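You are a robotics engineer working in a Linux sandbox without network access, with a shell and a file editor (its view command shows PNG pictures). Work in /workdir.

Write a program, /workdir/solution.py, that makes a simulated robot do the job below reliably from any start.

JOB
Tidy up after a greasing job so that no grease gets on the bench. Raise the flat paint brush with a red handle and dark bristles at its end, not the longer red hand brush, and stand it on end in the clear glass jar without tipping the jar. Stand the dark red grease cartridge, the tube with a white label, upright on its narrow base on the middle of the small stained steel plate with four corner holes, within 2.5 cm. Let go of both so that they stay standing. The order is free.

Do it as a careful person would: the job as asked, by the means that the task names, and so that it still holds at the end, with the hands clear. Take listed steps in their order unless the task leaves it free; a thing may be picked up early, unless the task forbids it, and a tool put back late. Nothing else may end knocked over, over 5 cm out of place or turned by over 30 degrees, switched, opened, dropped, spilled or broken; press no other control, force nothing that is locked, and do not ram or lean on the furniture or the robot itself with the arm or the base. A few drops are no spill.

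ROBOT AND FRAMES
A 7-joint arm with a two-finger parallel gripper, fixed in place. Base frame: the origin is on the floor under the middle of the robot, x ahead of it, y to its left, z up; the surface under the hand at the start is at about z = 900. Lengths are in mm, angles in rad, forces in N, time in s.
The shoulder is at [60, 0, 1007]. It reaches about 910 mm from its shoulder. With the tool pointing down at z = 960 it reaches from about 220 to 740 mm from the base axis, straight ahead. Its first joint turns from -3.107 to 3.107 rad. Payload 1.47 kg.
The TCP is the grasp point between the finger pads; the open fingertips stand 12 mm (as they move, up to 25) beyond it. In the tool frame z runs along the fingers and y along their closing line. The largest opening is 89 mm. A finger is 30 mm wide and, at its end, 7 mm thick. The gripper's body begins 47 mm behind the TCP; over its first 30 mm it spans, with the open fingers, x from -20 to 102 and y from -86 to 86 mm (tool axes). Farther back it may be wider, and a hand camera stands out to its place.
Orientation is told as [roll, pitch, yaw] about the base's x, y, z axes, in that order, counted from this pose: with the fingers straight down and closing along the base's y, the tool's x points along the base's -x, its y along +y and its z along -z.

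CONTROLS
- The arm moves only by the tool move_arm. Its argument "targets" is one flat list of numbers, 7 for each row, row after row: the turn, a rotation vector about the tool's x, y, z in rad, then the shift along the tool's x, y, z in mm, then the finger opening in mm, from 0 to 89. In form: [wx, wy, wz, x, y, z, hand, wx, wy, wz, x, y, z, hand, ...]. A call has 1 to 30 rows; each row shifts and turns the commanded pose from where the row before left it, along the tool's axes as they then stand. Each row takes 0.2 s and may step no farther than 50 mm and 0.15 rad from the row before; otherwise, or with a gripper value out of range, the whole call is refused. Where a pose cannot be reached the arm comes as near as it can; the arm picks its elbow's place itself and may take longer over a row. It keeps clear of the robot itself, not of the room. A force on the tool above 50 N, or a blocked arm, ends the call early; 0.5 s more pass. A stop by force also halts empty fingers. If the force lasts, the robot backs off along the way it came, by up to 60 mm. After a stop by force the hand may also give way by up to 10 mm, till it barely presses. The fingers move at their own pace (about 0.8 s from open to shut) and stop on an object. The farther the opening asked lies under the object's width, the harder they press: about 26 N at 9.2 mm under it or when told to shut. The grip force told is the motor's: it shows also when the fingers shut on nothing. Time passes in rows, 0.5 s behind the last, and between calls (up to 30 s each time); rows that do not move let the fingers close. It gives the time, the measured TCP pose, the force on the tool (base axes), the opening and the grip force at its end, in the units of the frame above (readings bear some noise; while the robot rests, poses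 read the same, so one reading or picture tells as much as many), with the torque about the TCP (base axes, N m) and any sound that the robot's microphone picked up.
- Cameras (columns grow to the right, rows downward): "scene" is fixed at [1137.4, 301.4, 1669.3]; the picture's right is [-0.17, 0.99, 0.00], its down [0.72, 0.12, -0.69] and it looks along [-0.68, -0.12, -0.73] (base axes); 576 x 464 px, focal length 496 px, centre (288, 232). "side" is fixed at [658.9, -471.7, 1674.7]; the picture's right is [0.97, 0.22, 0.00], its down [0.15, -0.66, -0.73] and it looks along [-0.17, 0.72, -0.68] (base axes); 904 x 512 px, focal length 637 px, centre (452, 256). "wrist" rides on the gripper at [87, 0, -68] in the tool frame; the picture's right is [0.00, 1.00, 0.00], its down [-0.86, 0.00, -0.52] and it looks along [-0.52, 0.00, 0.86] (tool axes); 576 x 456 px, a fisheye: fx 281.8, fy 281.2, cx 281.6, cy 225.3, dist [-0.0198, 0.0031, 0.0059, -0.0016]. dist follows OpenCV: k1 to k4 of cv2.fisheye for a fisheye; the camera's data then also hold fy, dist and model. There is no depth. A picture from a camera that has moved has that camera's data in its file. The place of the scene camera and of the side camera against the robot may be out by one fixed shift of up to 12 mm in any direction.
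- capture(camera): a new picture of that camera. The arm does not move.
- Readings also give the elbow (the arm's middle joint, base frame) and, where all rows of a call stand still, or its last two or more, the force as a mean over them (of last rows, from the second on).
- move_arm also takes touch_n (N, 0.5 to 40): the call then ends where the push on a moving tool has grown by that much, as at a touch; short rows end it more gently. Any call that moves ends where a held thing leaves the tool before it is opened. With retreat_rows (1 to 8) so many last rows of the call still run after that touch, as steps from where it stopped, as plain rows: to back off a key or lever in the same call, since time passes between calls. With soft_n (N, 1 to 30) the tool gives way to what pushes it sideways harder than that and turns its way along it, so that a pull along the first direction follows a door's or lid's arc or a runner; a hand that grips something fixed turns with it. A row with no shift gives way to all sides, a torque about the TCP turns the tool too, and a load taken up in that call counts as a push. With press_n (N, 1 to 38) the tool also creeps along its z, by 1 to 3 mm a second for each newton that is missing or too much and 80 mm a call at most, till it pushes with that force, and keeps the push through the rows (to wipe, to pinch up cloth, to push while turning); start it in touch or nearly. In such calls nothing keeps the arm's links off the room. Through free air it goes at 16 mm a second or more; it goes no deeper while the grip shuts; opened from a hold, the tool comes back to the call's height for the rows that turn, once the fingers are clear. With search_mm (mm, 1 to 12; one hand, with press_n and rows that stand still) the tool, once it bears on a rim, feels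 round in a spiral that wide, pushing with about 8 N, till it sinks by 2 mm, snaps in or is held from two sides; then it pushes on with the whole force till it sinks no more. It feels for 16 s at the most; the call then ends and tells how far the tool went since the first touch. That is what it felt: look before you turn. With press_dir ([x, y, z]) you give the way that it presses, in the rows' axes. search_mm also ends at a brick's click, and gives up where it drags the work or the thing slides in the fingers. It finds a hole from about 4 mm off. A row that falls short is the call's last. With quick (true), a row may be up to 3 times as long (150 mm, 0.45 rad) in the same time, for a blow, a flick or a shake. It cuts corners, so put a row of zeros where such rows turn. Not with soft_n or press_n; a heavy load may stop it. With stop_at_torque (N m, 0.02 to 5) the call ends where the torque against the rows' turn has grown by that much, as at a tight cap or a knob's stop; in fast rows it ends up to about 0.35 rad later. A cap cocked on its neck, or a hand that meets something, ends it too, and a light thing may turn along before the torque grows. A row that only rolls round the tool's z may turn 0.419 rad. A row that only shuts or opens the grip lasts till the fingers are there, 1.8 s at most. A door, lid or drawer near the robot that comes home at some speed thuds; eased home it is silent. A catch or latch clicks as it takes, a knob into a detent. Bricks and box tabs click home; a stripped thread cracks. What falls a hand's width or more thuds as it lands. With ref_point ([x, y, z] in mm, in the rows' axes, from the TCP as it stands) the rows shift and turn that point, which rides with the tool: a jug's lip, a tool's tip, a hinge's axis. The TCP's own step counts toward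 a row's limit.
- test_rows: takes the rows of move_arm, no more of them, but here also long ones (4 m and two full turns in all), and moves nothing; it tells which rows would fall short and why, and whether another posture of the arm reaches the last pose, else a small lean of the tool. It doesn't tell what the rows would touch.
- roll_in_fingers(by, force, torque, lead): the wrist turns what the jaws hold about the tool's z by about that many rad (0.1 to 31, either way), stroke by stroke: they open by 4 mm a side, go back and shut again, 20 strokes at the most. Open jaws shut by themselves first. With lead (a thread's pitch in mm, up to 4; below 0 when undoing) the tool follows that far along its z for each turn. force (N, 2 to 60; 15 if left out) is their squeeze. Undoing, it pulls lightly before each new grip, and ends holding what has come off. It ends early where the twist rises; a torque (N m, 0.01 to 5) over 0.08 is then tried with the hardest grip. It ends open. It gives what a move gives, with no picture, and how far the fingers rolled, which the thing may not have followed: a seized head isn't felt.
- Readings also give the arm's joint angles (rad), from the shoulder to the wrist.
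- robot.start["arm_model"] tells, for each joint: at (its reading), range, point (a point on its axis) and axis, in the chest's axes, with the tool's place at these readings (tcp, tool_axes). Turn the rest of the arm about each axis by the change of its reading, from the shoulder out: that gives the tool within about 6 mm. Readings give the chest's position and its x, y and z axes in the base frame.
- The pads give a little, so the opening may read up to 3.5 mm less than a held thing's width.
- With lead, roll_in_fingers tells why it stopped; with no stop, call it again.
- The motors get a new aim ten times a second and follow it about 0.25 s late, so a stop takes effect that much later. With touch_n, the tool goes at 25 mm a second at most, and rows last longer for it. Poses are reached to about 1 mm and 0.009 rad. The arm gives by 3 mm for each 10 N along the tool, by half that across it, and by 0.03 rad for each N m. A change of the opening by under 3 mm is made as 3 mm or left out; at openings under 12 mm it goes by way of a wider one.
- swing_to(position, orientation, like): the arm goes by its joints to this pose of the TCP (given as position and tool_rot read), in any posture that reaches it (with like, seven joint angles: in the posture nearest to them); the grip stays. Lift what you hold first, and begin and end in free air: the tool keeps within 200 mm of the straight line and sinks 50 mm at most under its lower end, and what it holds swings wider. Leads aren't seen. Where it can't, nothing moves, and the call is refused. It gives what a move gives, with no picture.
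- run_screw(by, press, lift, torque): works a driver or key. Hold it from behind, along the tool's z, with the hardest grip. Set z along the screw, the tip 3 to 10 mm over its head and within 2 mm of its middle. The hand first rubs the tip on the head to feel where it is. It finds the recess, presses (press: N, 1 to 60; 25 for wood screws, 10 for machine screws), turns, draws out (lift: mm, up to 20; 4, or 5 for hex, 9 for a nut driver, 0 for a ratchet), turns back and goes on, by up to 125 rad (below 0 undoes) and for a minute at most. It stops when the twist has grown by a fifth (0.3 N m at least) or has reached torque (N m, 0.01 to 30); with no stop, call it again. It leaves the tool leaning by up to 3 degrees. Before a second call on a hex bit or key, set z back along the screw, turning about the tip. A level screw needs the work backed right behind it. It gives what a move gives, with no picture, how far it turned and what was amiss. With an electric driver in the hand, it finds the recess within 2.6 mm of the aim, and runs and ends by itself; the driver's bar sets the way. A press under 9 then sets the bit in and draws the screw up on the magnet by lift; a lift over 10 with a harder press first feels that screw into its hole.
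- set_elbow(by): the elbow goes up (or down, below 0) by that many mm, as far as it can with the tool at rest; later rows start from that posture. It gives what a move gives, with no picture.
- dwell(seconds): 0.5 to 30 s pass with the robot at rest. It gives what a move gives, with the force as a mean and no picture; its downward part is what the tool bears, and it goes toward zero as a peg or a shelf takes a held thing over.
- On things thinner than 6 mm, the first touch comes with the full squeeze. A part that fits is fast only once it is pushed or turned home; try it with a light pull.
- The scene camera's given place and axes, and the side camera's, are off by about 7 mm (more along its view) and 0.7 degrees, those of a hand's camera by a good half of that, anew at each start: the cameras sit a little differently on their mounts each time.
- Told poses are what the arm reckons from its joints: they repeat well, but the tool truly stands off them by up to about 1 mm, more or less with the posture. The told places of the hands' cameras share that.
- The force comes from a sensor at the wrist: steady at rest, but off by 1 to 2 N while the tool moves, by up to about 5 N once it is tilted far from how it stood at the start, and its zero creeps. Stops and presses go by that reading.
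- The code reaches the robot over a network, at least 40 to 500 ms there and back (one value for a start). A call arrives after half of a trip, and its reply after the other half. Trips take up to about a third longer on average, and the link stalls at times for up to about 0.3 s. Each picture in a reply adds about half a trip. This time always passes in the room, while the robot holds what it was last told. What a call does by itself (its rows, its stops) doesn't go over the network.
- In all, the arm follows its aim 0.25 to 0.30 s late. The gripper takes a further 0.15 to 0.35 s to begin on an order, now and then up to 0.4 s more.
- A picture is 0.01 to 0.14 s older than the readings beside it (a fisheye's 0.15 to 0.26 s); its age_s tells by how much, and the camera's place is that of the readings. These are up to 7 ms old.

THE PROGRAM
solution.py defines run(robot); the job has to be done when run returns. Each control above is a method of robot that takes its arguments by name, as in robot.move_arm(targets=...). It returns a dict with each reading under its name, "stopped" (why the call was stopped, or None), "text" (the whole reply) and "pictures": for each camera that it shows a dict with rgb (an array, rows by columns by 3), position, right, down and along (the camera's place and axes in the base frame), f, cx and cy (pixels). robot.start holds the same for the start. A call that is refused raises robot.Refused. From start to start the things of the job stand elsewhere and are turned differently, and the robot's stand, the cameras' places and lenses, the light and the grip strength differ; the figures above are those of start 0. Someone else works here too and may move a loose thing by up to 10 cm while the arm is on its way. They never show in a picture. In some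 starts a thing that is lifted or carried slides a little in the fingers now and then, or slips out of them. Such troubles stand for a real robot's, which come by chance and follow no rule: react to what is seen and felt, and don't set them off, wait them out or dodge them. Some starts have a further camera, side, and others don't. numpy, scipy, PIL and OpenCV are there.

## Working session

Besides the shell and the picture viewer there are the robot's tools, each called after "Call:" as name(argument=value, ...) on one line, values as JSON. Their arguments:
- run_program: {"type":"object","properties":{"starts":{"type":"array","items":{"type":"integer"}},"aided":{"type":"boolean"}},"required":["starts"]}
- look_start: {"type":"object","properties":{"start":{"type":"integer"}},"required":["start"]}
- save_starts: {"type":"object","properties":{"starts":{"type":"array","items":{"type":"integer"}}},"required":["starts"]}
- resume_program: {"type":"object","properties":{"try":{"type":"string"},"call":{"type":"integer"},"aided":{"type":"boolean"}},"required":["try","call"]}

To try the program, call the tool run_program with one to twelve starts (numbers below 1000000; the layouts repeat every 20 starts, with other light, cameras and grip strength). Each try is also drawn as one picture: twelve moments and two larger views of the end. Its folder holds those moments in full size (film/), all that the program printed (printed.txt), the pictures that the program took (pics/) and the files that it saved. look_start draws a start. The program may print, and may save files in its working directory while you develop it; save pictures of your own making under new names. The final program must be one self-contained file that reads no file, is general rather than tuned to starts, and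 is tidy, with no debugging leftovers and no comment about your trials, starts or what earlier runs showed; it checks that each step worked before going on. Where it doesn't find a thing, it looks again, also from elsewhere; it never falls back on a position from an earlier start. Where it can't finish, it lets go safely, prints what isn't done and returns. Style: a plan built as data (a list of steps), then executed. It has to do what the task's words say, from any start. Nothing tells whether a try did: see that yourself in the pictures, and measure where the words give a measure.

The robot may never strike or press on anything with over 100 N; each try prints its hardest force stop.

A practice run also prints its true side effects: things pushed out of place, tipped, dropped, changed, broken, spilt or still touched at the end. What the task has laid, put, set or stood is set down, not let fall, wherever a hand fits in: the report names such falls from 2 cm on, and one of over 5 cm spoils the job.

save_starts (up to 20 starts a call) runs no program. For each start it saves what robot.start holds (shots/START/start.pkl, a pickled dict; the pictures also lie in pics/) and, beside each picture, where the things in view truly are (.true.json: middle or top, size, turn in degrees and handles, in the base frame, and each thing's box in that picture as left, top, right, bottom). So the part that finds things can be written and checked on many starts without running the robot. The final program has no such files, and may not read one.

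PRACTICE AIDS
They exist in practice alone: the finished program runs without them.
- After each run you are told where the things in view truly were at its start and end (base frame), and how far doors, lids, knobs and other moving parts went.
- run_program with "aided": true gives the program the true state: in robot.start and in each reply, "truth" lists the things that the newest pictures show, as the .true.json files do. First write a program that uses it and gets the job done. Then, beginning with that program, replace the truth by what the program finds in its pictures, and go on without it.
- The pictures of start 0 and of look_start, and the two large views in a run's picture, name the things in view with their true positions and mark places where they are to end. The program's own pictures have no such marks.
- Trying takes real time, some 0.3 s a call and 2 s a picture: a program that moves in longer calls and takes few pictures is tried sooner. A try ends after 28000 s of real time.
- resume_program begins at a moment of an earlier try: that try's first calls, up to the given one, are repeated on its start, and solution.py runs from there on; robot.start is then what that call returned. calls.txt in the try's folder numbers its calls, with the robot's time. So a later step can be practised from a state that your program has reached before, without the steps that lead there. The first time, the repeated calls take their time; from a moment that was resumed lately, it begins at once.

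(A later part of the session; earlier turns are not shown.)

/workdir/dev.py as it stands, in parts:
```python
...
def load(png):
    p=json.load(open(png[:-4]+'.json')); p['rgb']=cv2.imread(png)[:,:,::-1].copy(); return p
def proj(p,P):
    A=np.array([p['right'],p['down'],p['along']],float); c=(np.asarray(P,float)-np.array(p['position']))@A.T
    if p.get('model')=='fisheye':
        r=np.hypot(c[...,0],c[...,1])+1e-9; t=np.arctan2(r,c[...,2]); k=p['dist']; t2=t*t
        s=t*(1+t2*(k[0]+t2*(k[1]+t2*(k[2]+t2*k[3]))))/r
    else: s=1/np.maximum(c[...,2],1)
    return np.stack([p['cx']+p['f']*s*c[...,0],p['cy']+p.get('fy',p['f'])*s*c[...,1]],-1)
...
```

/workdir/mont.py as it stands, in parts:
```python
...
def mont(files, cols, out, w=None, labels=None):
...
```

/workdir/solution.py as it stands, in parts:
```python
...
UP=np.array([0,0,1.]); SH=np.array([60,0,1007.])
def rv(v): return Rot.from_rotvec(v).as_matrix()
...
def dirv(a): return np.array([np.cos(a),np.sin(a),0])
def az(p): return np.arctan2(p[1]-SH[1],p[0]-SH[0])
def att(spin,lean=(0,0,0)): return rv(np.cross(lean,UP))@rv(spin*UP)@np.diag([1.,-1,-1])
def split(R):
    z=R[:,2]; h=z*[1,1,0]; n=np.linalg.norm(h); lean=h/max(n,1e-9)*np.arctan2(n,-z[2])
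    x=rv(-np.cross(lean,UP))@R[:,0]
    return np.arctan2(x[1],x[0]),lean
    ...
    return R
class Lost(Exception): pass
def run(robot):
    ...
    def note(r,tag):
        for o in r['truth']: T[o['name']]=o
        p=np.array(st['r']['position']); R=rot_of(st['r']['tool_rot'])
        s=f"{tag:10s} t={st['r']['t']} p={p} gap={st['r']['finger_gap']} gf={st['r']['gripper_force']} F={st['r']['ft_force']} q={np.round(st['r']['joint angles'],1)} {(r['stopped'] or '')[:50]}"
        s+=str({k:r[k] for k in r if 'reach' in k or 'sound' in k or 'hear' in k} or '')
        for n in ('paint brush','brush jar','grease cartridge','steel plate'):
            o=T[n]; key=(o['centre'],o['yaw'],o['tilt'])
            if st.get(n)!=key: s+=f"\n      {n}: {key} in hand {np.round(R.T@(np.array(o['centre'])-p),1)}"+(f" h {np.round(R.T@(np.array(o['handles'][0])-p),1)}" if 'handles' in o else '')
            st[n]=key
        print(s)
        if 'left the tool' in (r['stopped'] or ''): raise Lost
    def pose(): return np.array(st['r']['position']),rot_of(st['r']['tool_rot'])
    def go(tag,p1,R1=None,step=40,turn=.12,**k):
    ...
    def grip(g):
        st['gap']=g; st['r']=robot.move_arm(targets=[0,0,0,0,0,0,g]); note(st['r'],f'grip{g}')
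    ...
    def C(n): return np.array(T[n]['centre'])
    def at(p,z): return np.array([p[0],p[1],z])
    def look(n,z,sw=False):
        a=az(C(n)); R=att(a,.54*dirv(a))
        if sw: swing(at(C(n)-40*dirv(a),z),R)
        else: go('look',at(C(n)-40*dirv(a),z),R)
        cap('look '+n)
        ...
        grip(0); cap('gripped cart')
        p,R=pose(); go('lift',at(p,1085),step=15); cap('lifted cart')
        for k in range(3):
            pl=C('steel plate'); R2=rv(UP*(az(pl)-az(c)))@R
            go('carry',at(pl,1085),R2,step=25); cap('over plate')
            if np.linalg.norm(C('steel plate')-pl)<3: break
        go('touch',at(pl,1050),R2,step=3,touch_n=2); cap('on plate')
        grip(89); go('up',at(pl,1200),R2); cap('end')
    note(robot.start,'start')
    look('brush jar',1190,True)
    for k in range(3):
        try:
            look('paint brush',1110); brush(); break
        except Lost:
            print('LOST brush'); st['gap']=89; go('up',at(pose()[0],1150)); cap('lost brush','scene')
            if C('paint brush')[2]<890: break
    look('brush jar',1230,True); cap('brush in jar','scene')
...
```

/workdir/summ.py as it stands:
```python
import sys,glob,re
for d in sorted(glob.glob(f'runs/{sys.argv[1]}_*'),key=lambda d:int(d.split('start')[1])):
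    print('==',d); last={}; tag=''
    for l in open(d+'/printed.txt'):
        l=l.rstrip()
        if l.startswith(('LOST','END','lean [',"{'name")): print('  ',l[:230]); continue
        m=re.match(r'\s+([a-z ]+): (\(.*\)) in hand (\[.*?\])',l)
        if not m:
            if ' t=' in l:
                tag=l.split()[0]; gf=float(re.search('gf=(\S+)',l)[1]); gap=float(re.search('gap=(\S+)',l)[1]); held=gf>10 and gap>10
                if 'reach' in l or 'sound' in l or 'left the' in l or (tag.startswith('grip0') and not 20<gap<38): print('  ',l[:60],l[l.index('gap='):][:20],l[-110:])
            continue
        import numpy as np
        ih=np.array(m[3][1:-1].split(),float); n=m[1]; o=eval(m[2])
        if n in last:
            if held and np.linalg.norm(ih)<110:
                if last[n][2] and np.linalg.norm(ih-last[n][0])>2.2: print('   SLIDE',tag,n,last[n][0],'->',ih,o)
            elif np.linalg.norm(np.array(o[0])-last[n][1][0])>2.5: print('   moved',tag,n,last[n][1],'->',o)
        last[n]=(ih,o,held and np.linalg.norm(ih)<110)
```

```bash
cd /workdir; python3 summ.py 006; grep -A14 "^in  " runs/006_start2/printed.txt | cut -c1-170; grep -B8 LOST runs/006_start7/printed.txt | cut -c1-230; cat runs/006_start7/calls.txt | tail -14 | head -8
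```

```text
== runs/006_start0
   lean [ 0.  0. -1.]
   END ('paint brush', [555.0, 258.0, 1013.0], 81) ('brush jar', [556.0, 231.0, 945.0], 0) ('grease cartridge', [362.0, 357.0, 1000.0], 0) ('steel plate', [361.0, 357.0, 902.0], 0)
== runs/006_start2
   lean [ 0.  0. -1.]
   moved grip60 paint brush ([450.0, 206.0, 1013.0], -89.0, 81) -> ([451.0, 213.0, 999.0], -92.0, 58)
   END ('paint brush', [451.0, 213.0, 999.0], 58) ('brush jar', [450.0, 180.0, 945.0], 0) ('grease cartridge', [254.0, 523.0, 1000.0], 0) ('steel plate', [254.0, 522.0, 902.0], 0)
== runs/006_start3
   lean [ 0.  0. -1.]
   turn       t=28.4 p=[ 653.5  107.7 1038.1] gap=0.0 gf=20.4 F gap=0.0 gf=20.4 F=[-  F=[-0.2, 0.0, -0.2] q=[ 0.2  0.5 -0.   1.2  0.   1.5 -1.6] stopped in row 6: the held thing left the tool; th
   moved turn paint brush ([698.0, 48.0, 1013.0], -41.0, 0) -> ([664.0, 94.0, 908.0], -62.0, 0)
   LOST brush
   lean [ 0.  0. -1.]
   SLIDE upend paint brush [-36.9   0.3  16.2] -> [-38.   -0.1  21.2] ([725.0, 155.0, 1129.0], 103.0, 95)
   moved lean brush jar ([571.0, 288.0, 945.0], 75.0, 0) -> ([571.0, 292.0, 945.0], 78.0, 0)
   END ('paint brush', [568.0, 319.0, 1014.0], 85) ('brush jar', [570.0, 293.0, 945.0], 0) ('grease cartridge', [368.0, 354.0, 1000.0], 0) ('steel plate', [368.0, 354.0, 902.0], 0)
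== runs/006_start4
   lean [ 0.  0. -1.]
   moved grip60 paint brush ([478.0, 246.0, 1013.0], -83.0, 81) -> ([478.0, 252.0, 999.0], -87.0, 58)
   END ('paint brush', [478.0, 252.0, 999.0], 58) ('brush jar', [480.0, 220.0, 945.0], 0) ('grease cartridge', [254.0, 401.0, 1000.0], 0) ('steel plate', [255.0, 401.0, 902.0], 0)
== runs/006_start5
   lean [ 0.  0. -1.]
   moved down paint brush ([704.0, 46.0, 908.0], 80.0, 0) -> ([752.0, 30.0, 908.0], 81.0, 0)
   lean [ 0.  0. -1.]
   END ('paint brush', [531.0, 320.0, 1012.0], 79) ('brush jar', [534.0, 292.0, 945.0], 0) ('grease cartridge', [356.0, 347.0, 1000.0], 0) ('steel plate', [356.0, 348.0, 902.0], 0)
== runs/006_start7
   lean [ 0.  0. -1.]
   moved carry grease cartridge ([351.0, 457.0, 1020.0], 62.0, 0) -> ([390.0, 323.0, 973.0], 75.0, 52)
   moved carry steel plate ([380.0, 306.0, 902.0], 162.0, 0) -> ([380.0, 303.0, 902.0], 163.0, 0)
   carry      t=72.8 p=[ 379.8  305.8 1084.9] gap=0.0 gf=18.5 F gap=0.0 gf=18.5 F=[0  F=[0.2, -0.2, -0.3] q=[ 0.5 -0.1  0.2  1.8  0.   1.4 -0. ] stopped in row 1: the held thing left the tool; th
   moved carry grease cartridge ([390.0, 323.0, 973.0], 75.0, 52) -> ([396.0, 305.0, 923.0], -36.0, 90)
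   LOST cart
   {'name': 'grease cartridge', 'centre': [396.0, 305.0, 923.0], 'size': [37.0, 37.0, 190.0], 'yaw': -36.0, 'tilt': 90, 'foot_top_z': [897.0, 949.0]}
   END ('paint brush', [502.0, 208.0, 1013.0], 81) ('brush jar', [501.0, 181.0, 945.0], 0) ('grease cartridge', [396.0, 305.0, 923.0], 90) ('steel plate', [380.0, 303.0, 902.0], 0)
in         t=33.9 p=[ 451.2  163.  1078.4] gap=25.2 gf=28.1 F=[0.3, -0.6, -0.2] q=[-0.6 -0.   0.4  2.3  1.4  1.8 -2.3] 
      paint brush: ([451.0, 180.0, 1040.0], 77.0, 90) in hand [-38.5  -0.1  16.7] h [26.5  0.  17.2]
lean       t=35.5 p=[ 450.2  196.2 1068.9] gap=25.2 gf=28.2 F=[0.2, -0.4, -0.4] q=[-0.6 -0.1  0.4  2.3  1.4  1.6 -2.3] 
      paint brush: ([450.0, 207.0, 1029.0], -87.0, 81) in hand [-37.7  -0.4  17. ] h [26.3  0.3 17.9]
touch      t=37.7 p=[ 450.5  195.3 1053.6] gap=25.2 gf=27.4 F=[0.0, 0.0, 0.9] q=[-0.6 -0.1  0.4  2.4  1.4  1.6 -2.3] stopped in row 8: the force on the tool changed by
      paint brush: ([450.0, 206.0, 1013.0], -89.0, 81) in hand [-38.4  -0.4  17. ] h [26.5 -0.2 17.8]
grip60     t=39.4 p=[ 450.5  195.3 1053.6] gap=59.9 gf=0.0 F=[0.0, -0.3, 0.2] q=[-0.6 -0.1  0.4  2.4  1.4  1.6 -2.3] 
      paint brush: ([451.0, 213.0, 999.0], -92.0, 58) in hand [-51.2   0.7  26. ] h [ 7.6  2.1 52.1]
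back       t=40.9 p=[ 451.7  115.3 1053.4] gap=59.9 gf=0.2 F=[0.0, -0.6, 0.3] q=[-0.6 -0.   0.3  2.3  1.2  1.7 -2.3] 
up         t=42.8 p=[ 451.7  115.6 1220. ] gap=59.9 gf=0.0 F=[0.0, -0.3, -0.1] q=[-0.6 -0.2  0.2  2.   1.3  1.9 -1.9] 
swing      t=45.8 p=[ 414.   163.5 1229.9] gap=59.9 gf=0.1 F=[-0.4, -0.1, -0.6] q=[ 0.4 -0.6  0.   2.   0.   1.2 -0. ] 
look       t=49.1 p=[ 240.4  484.8 1199.3] gap=88.8 gf=0.0 F=[-0.2, -0.3, -0.2] q=[ 0.7 -0.3  0.4  1.8  0.2  1.  -0.1] 
look       t=50.7 p=[ 227.6  365.2 1199.7] gap=88.8 gf=0.0 F=[0.0, -0.2, -0.3] q=[ 0.8 -0.6  0.2  2.1  0.2  1.1 -0.2] 
over       t=52.6 p=[ 244.2  402.6 1130.6] gap=88.8 gf=0.0 F=[-0.2, 0.0, -0.1] q=[ 0.7 -0.1  0.4  1.7  0.   1.6 -0. ] 
down       t=54.2 p=[ 243.1  401.3 1060. ] gap=88.8 gf=0.0 F=[0.0, -0.3, 0.0] q=[ 0.7 -0.1  0.4  1.9  0.1  1.4 -0. ] 
grip0      t=67.8 p=[ 351.1  455.8 1059.1] gap=37.0 gf=28.0 F=[-0.5, 0.0, -0.1] q=[ 0.7  0.2  0.4  1.5 -0.1  1.4  0.1] 
lift       t=69.3 p=[ 350.9  456.2 1084.2] gap=37.0 gf=27.2 F=[0.1, 0.1, -2.4] q=[ 0.7  0.2  0.4  1.4 -0.1  1.5  0.1] 
      grease cartridge: ([351.0, 457.0, 1020.0], 62.0, 0) in hand [ 0.9 -0.7 64.2]
carry      t=71.8 p=[ 379.8  305.4 1084.7] gap=37.6 gf=0.3 F=[0.2, -0.3, -0.2] q=[ 0.5 -0.1  0.2  1.8  0.   1.4 -0. ] 
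      grease cartridge: ([390.0, 323.0, 973.0], 75.0, 52) in hand [ 19.3  -6.2 111.7]
      steel plate: ([380.0, 303.0, 902.0], 163.0, 0) in hand [ -1.9   1.  182.7]
carry      t=72.8 p=[ 379.8  305.8 1084.9] gap=0.0 gf=18.5 F=[0.2, -0.2, -0.3] q=[ 0.5 -0.1  0.2  1.8  0.   1.4 -0. ] stopped in row 1: the held thing left the tool; th
      grease cartridge: ([396.0, 305.0, 923.0], -36.0, 90) in hand [ 10.8  11.  162. ]
LOST cart
42 65.7 s move_arm
43 65.9 s capture
44 67.8 s move_arm
45 68.0 s capture
46 69.3 s move_arm
47 69.5 s capture
48 71.8 s move_arm
49 72.1 s capture/workdir/summ.py:10: SyntaxWarning: invalid escape sequence '\S'
  tag=l.split()[0]; gf=float(re.search('gf=(\S+)',l)[1]); gap=float(re.search('gap=(\S+)',l)[1]); held=gf>10 and gap>10
/workdir/summ.py:10: SyntaxWarning: invalid escape sequence '\S'
  tag=l.split()[0]; gf=float(re.search('gf=(\S+)',l)[1]); gap=float(re.search('gap=(\S+)',l)[1]); held=gf>10 and gap>10
```

```bash
cd /workdir; cp solution.py aided1.py; sed -n 14,26p runs/006_start2/calls.txt; python3 - <<'E'
s=open('aided1.py').read()
i=s.index("    note(robot.start,'start')")
s=s[:i].replace("        print(s)\n","        F.write(s+'\\n'); F.flush()\n").replace("class Lost","F=open('trace.txt','w')\nclass Lost")
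s+='''    st['gap']=0
    r=robot.capture(camera='scene')
    for o in r['truth']: T[o['name']]=o
    st['r']=robot.move_arm(targets=[0,0,0,0,0,0,0]); note(st['r'],'s')
    p,R=pose(); h=np.arctan2(R[1,2],R[0,2]); d=dirv(h); R0=att(h,np.pi/2*d); tip=np.array([-145,0,17.])
    for lean,rim,slow in [(9,22,0),(9,22,1),(5,22,0),(5,22,1),(5,19,0),(5,19,1),(5,24,0),(3,22,0),(3,20,1),(7,20,1),(7,23,1),(0,20,1)]:
        j=C('brush jar'); Rp=rv(np.cross(UP,d)*np.radians(lean))@R0; t=j+(rim-83*np.tan(np.radians(lean)))*d
        go('lean',at(t,916)-Rp@tip,Rp,step=8,turn=.04)
        go('touch',at(t,895)-Rp@tip,Rp,step=2,touch_n=1.5); a=(C('paint brush')-j)@d,T['paint brush']['tilt'],(C('paint brush')-j)@dirv(h+np.pi/2),st['r']['ft_force']
        if slow:
            for g in (22,26,29,33): grip(g)
        grip(60); st['r']=robot.dwell(seconds=3); note(st['r'],'dw')
        print(lean,rim,slow,'before',np.round(a[:3],1),a[3],'after',np.round((C('paint brush')-j)@d,1),T['paint brush']['tilt'],'jar',np.round(C('brush jar')-j))
        ax=np.array(T['paint brush']['handles'][0])-C('paint brush'); ax/=np.linalg.norm(ax)
        y=np.cross(d,ax); y/=np.linalg.norm(y); R=np.column_stack([ax,y,np.cross(ax,y)])
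        go('re',C('paint brush')+38*ax-17*R[:,2],R,step=10,turn=.05); grip(0)
        go('re',at(C('brush jar'),925)-R0@tip,R0,step=8,turn=.04)
        p,R=pose(); ax=np.array(T['paint brush']['handles'][0])-C('paint brush'); ax/=np.linalg.norm(ax); tip=R.T@(C('paint brush')-107*ax-p)
'''
open('solution.py','w').write(s)
E
```

```text
14 19.3 s capture
15 20.9 s move_arm
16 24.9 s move_arm
17 25.1 s capture
18 28.6 s move_arm
19 28.8 s capture
20 31.3 s move_arm
21 31.5 s capture
22 31.7 s capture
23 31.9 s capture
24 33.9 s move_arm
25 35.5 s move_arm
26 37.7 s move_arm
```

Call:
resume_program(try="runs/006_start2", call=24, aided=true)

```text
start 2: the program ran to its end; ended at 240 s after 114 calls; force stops 0; side effects: grease brush is still touched; picture: runs/007_start2/film.png
truly, at the start (base frame, mm): paint brush middle [655.0, 111.0, 908.0], turned 157.0 degrees; brush jar middle [450.0, 180.0, 945.0], turned 74.0 degrees; grease cartridge middle [244.0, 402.0, 995.0], turned 62.0 degrees; steel plate middle [254.0, 522.0, 902.0], turned 131.0 degrees
truly, at the end (base frame, mm): paint brush middle [450.0, 184.0, 1032.0], turned 102.0 degrees; brush jar middle [449.0, 184.0, 945.0], turned 77.0 degrees; grease cartridge middle [244.0, 402.0, 995.0], turned 62.0 degrees; steel plate middle [254.0, 522.0, 902.0], turned 131.0 degrees; hand brush middle [543.0, 416.0, 939.0], turned -45.0 degrees; test key middle [735.0, 226.0, 930.0], slid to -0.0 (shut 0.0, open 2.0); fuse tester middle [757.0, 248.0, 916.0], turned -45.0 degrees; screwdriver middle [687.0, 336.0, 910.0], turned -100.0 degrees; spare fuse middle [803.0, 159.0, 918.0], turned -45.0 degrees; screwdriver middle [586.0, 483.0, 906.0], turned -73.0 degrees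; spare fuse middle [834.0, 128.0, 918.0], turned -45.0 degrees; felt block middle [863.0, 234.0, 918.0], turned -41.0 degrees; spare fuse middle [866.0, 96.0, 918.0], turned -45.0 degrees
truly, parts that move: test key slides from 0 (shut) to 2 (open) mm: -0 at the start, -0 to -0 on the way, -0 at the end; flux remover bottle trigger turns from 0 (shut) to 20 (open) degrees: -0 at the start, -0 to -0 on the way, -0 at the end
9 22 0 before [26.  81.   0.7] [0.3, -0.5, 0.7] after 32.0 58 jar [0. 0. 0.]
9 22 1 before [25.  82.   0.7] [0.0, -0.6, 0.6] after 33.0 58 jar [0. 0. 0.]
5 22 0 before [25.  85.   0.7] [0.9, -0.9, 0.9] after 25.0 84 jar [0. 1. 0.]
5 22 1 before [25.  86.  -0.3] [0.3, -0.4, 0.8] after 26.0 84 jar [0. 0. 0.]
5 19 0 before [21.  86.  -0.2] [0.4, -0.6, 0.5] after 28.0 80 jar [0. 0. 0.]
5 19 1 before [21.  86.  -2.2] [0.2, -0.5, 0.7] after 28.0 80 jar [0. 0. 0.]
5 24 0 before [26.  85.   0.7] [0.5, -0.7, 0.3] after 28.0 84 jar [0. 2. 0.]
3 22 0 before [22.  88.   0.8] [0.2, -0.4, 0.6] after 26.0 86 jar [-1.  1.  0.]
3 20 1 before [21.  88.  -0.2] [0.3, -0.5, 1.0] after 25.0 86 jar [0. 0. 0.]
7 20 1 before [22.  84.   0.8] [0.0, -0.5, 0.7] after 32.0 58 jar [0. 0. 0.]
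7 23 1 before [26.  83.  -0.3] [0.1, -0.3, 0.9] after 26.0 83 jar [0. 0. 0.]
0 20 1 before [21.  91.  -0.2] [0.2, -0.5, 0.9] after 21.0 91 jar [0. 0. 0.]
```

```bash
cd /workdir; cat > data.py <<'E'
import glob,json,pickle,os,numpy as np
from dev import load
NAMES={'paint brush':'brush','brush jar':'jar','grease cartridge':'cartridge','steel plate':'plate'}
def shots(starts=None):
    for d in sorted(glob.glob('shots/*'),key=lambda d:int(d.split('/')[1])):
        s=int(d.split('/')[1])
        if starts is not None and s not in starts: continue
        T={}
        for f in glob.glob(d+'/pics/*.true.json'):
            for o in json.load(open(f))['things']:
                if o['name'] in NAMES: T[NAMES[o['name']]]=o
        yield s,pickle.load(open(d+'/start.pkl','rb')),T
def runpics(pat='*',tags=None):
    for d in sorted(glob.glob('runs/'+pat)):
        if not os.path.exists(d+'/log.json'): continue
        L=json.load(open(d+'/log.json')); F=[f for f in sorted(glob.glob(d+'/pics/*.png')) if '/000_' not in f]
        if len(L)!=len(F): continue
        for l,f in zip(L,F):
            if tags is None or l['tag'] in tags:
                yield f,l,{NAMES[k]:v for k,v in l['truth'].items()}
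E
python3 -c "
from data import *; from dev import *; from mont import mont
ims=[]
for s,d,T in shots(range(20,36)):
    for c in ('scene','side','wrist'):
        p=d['pictures'][c]; u,v=proj(p,T['jar']['centre']); ims.append(cv2.getRectSubPix(p['rgb'][:,:,::-1].copy(),(110,110),(u,v)))
for f,l,T in runpics(tags=['look brush jar','beside jar']):
    p=load(f); u,v=proj(p,T['jar']['centre']); ims.append(cv2.getRectSubPix(p['rgb'][:,:,::-1].copy(),(110,110),(u,v)))
mont(ims[:84],12,'view/a.png',w=145)
ims=[]
for s,d,T in shots(range(20,26)):
    ims.append(d['pictures']['wrist']['rgb'][240:440,100:470,::-1])
mont(ims,2,'view/b.png',w=740)
"
```

```text
(no output)
```

View /workdir/view/a.png

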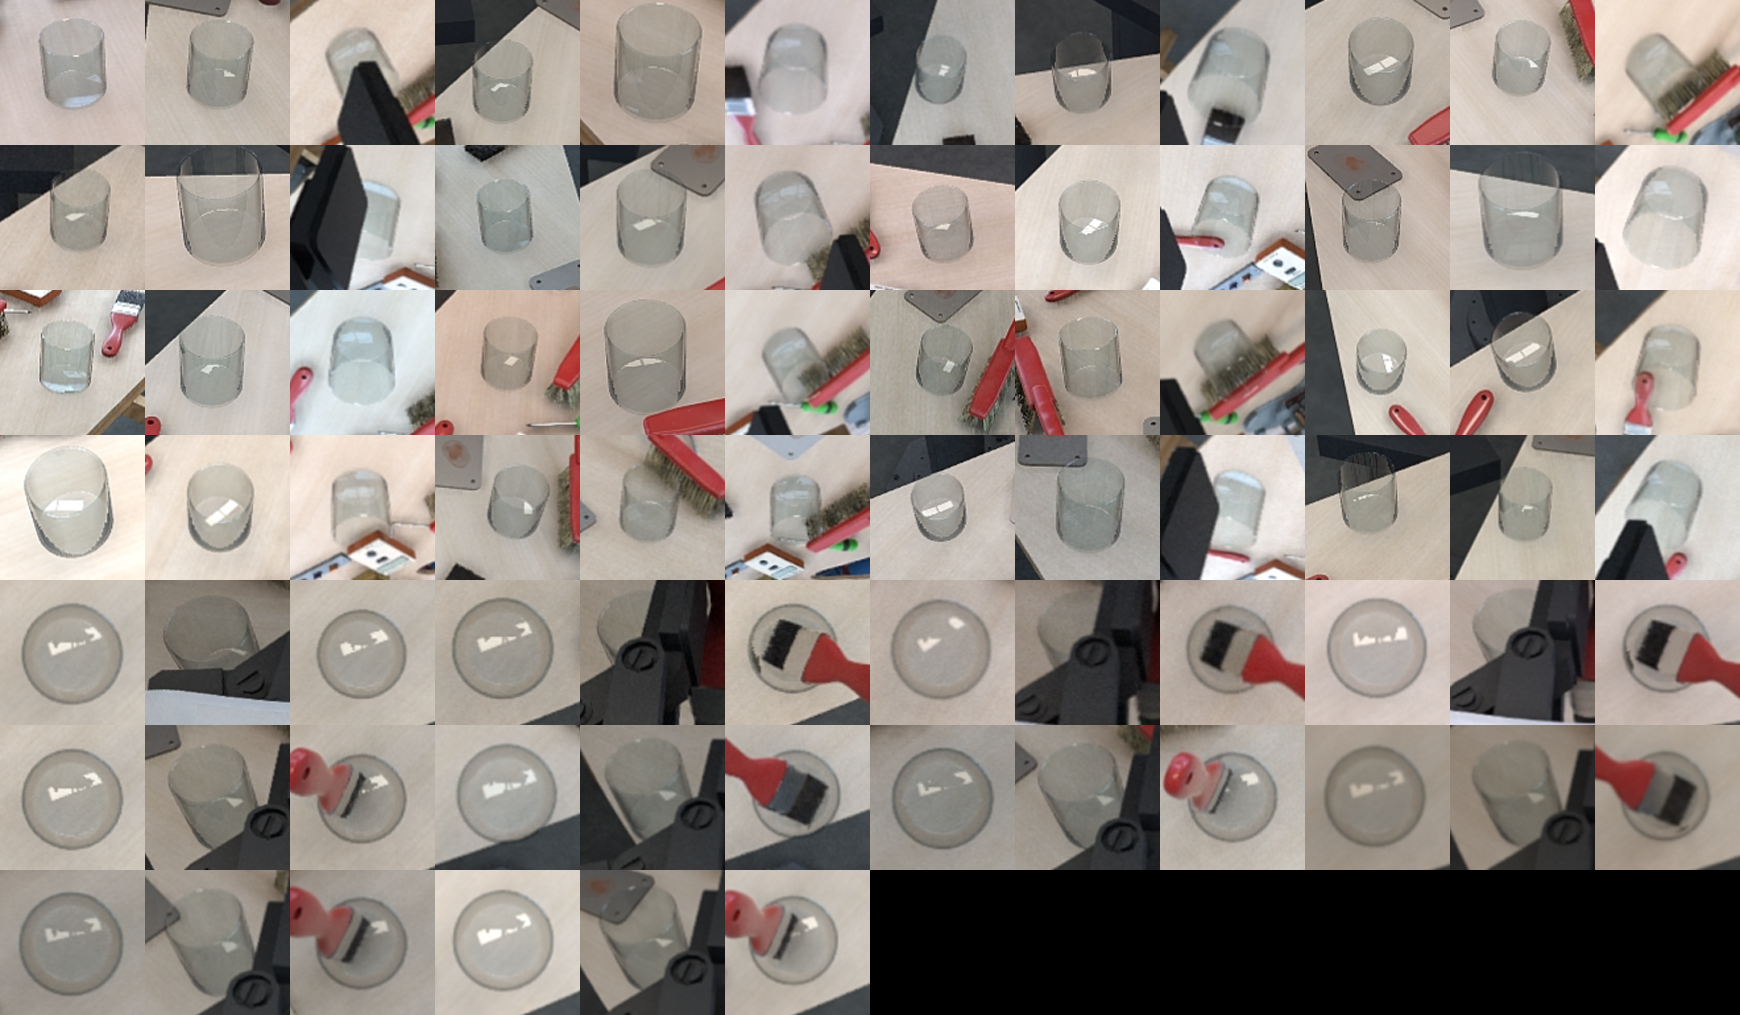

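View /workdir/view/b.png

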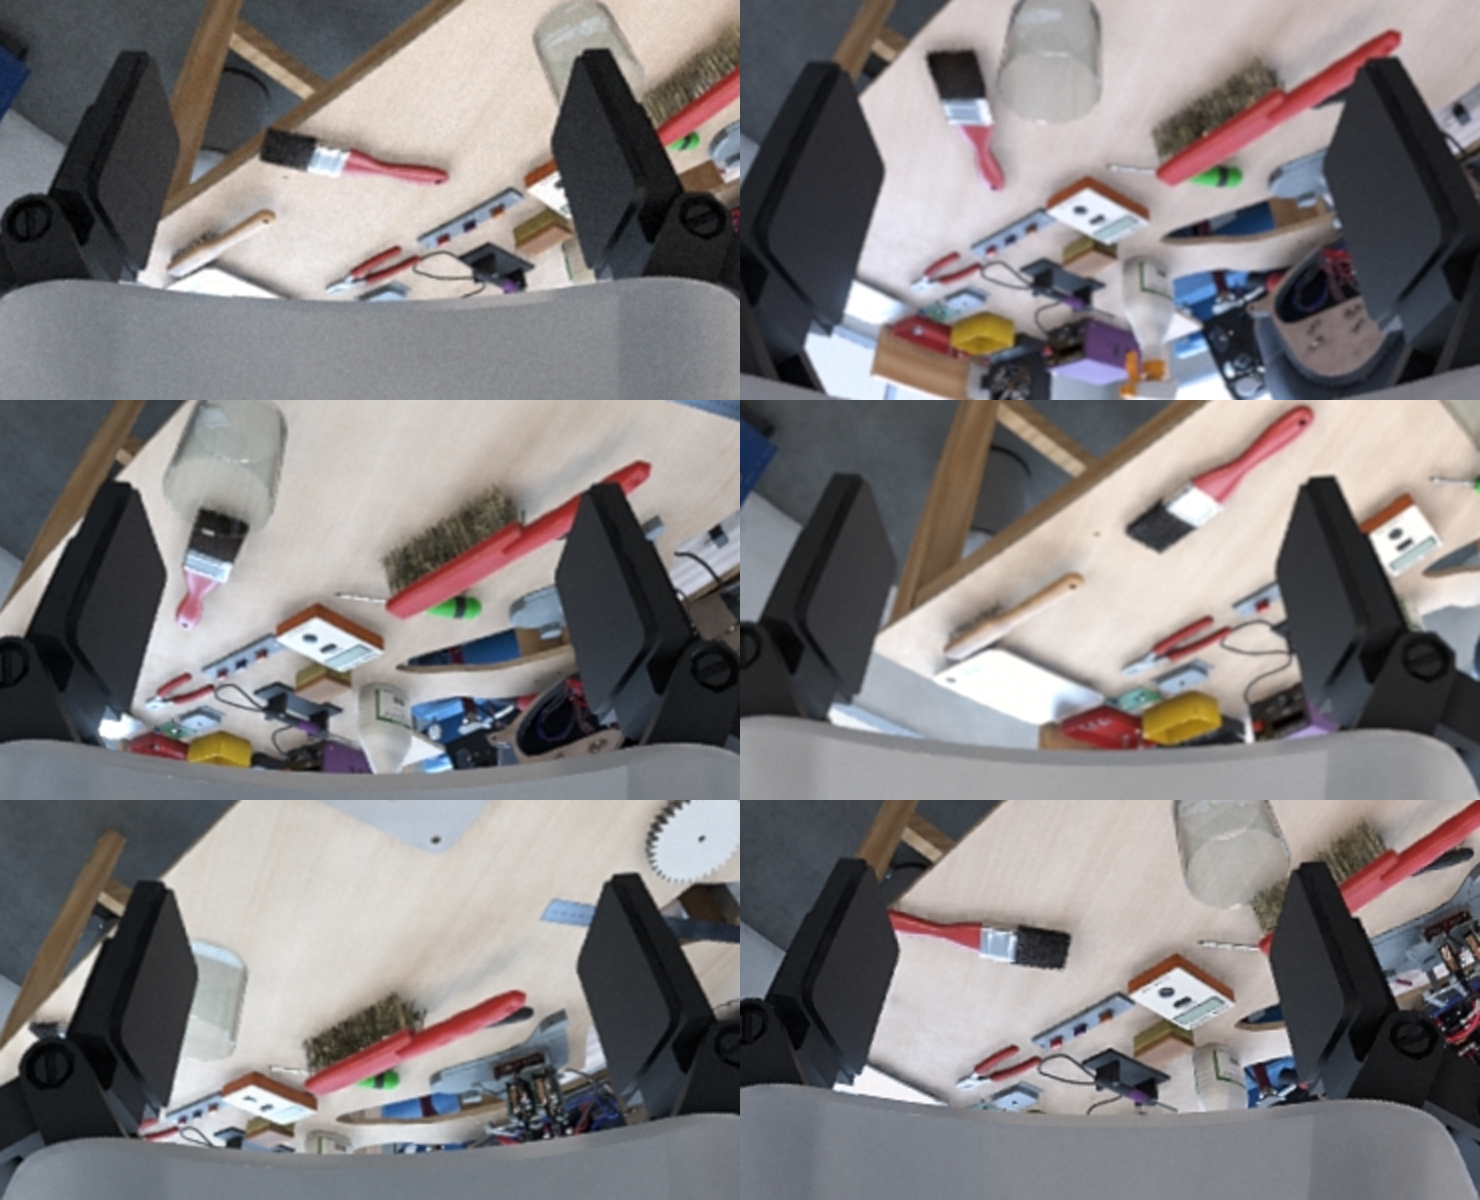

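```bash
cd /workdir; python3 - <<'E'
s=open('aided1.py').read()
i=s.index("    note(robot.start,'start')")
s=s[:i].replace("        print(s)\n","        F.write(s+'\\n'); F.flush()\n").replace("class Lost","F=open('trace.txt','w')\nclass Lost").replace("raise Lost","pass")
s+='''    note(robot.start,'start')
    look('paint brush',1110,True)
    for roll,pitch,gap,ease,sg in [(.15,0,44,0,38),(.22,0,44,-1,38),(.3,0,40,-2,38),(.3,0,36,-3,33),(.38,0,36,-3,33),(.45,0,36,-4,33),(0,.3,44,1,38),(0,-.3,44,1,38),(.2,.3,40,-1,38)]:
        b=dirv(np.radians(T['paint brush']['yaw'])); c=C('paint brush'); spin=np.arctan2(-b[1],-b[0]); side=np.cross(UP,b); side*=np.sign(side@dirv(az(c)))
        R=att(spin,roll*side-pitch*b); g=at(c-sg*b,908.5)-19*R[:,2]; st['gap']=gap
        go('over',g+30*UP,R); go('touch',g-12*UP,R,step=3,touch_n=3); z=pose()[0][2]
        go('ease',pose()[0]+ease*UP,R); f=st['r']['ft_force']; grip(0); g0=st['r']['finger_gap']; f2=st['r']['ft_force']; p,_=pose()
        go('lift',p+30*UP,R,step=15); q,Q=pose()
        print(roll,pitch,'touch z',z,'gap',g0,st['r']['finger_gap'],f,f2,'in hand',np.round(Q.T@(C('paint brush')-q),1),'z',C('paint brush')[2],'tilt',T['paint brush']['tilt'])
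        go('dn',p+2*UP,R,step=10); grip(50); go('up',p+30*UP,R)
'''
open('solution.py','w').write(s)
E
```

```text
(no output)
```

Call:
run_program(starts=[6], aided=true)

```text
start 6: the program ran to its end; ended at 151 s after 74 calls; force stops 0; side effects: none; picture: runs/008_start6/film.png
truly, at the start (base frame, mm): paint brush middle [713.0, -53.0, 908.0], turned -90.0 degrees; brush jar middle [606.0, 93.0, 945.0], turned 88.0 degrees; grease cartridge middle [238.0, 446.0, 995.0], turned -172.0 degrees; steel plate middle [322.0, 266.0, 902.0], turned -167.0 degrees
truly, at the end (base frame, mm): paint brush middle [835.0, -120.0, 908.0], turned -51.0 degrees; brush jar middle [606.0, 93.0, 945.0], turned 88.0 degrees; grease cartridge middle [238.0, 446.0, 995.0], turned -172.0 degrees; steel plate middle [322.0, 266.0, 902.0], turned -167.0 degrees; spare fuse middle [834.0, 57.0, 918.0], turned -45.0 degrees; spare fuse middle [866.0, 25.0, 918.0], turned -45.0 degrees; spare fuse middle [803.0, 89.0, 918.0], turned -45.0 degrees; test key middle [735.0, 155.0, 930.0], slid to -0.0 (shut 0.0, open 2.0); pliers middle [971.0, -83.0, 908.0], turned -45.0 degrees; fuse tester middle [757.0, 177.0, 916.0], turned -45.0 degrees; felt block middle [863.0, 163.0, 918.0], turned -41.0 degrees; wire brush middle [900.0, -280.0, 920.0], turned -53.0 degrees; iron cradle middle [969.0, 121.0, 923.0], turned -45.0 degrees; soldering iron middle [993.0, 145.0, 939.0], turned -45.0 degrees; iron cord middle [1026.0, 56.0, 907.0]; brass insert middle [1064.0, -53.0, 918.0], slid to 0.0 (shut 0.0, open 6.0)
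truly, parts that move: test key slides from 0 (shut) to 2 (open) mm: -0 at the start, -0 to -0 on the way, -0 at the end; flux remover bottle trigger turns from 0 (shut) to 20 (open) degrees: -0 at the start, -0 to -0 on the way, -0 at the end; brass insert slides from 0 (shut) to 6 (open) mm: 0 at the start, 0 to 0 on the way, 0 at the end
0.15 0 touch z 927.3 gap 0.0 0.0 [-0.1, 0.2, 0.3] [-0.1, 0.0, 0.0] in hand [-96.6  74.4  60.7] z 908.0 tilt 0
0.22 0 touch z 928.8 gap 26.0 26.0 [0.2, -0.4, 1.9] [0.6, 0.1, 2.6] in hand [-38.    0.   20.7] z 938.0 tilt 0
0.3 0 touch z 930.4 gap 25.6 25.2 [0.2, 0.1, 2.7] [-0.2, -0.5, 2.5] in hand [-38.3   0.1  22.1] z 938.0 tilt 1
0.3 0 touch z 930.0 gap 18.9 10.4 [-1.3, -0.3, 3.4] [-1.1, 0.8, 9.1] in hand [-33.7   3.3  33.2] z 926.0 tilt 53
0.38 0 touch z 931.4 gap 16.8 9.6 [-0.7, 0.3, 3.8] [0.0, 0.7, 7.6] in hand [-33.4   3.5  34.2] z 927.0 tilt 50
0.45 0 touch z 931.9 gap 15.6 0.0 [-1.4, 0.3, 4.2] [-2.1, 0.1, 7.4] in hand [-37.1  -1.7  53.8] z 908.0 tilt 0
0 0.3 touch z 926.9 gap 0.0 0.0 [0.1, 0.0, 0.3] [0.1, -0.2, 0.2] in hand [-132.1   97.9   10.8] z 908.0 tilt 0
0 -0.3 touch z 927.1 gap 26.4 26.4 [0.2, 0.2, 0.2] [0.4, -0.5, 2.2] in hand [-41.1   3.5  34.5] z 938.0 tilt 0
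0.2 0.3 touch z 931.9 gap 0.0 0.0 [0.2, 1.3, 2.3] [0.2, 0.1, 0.2] in hand [-112.6   59.4   33.7] z 908.0 tilt 0
```

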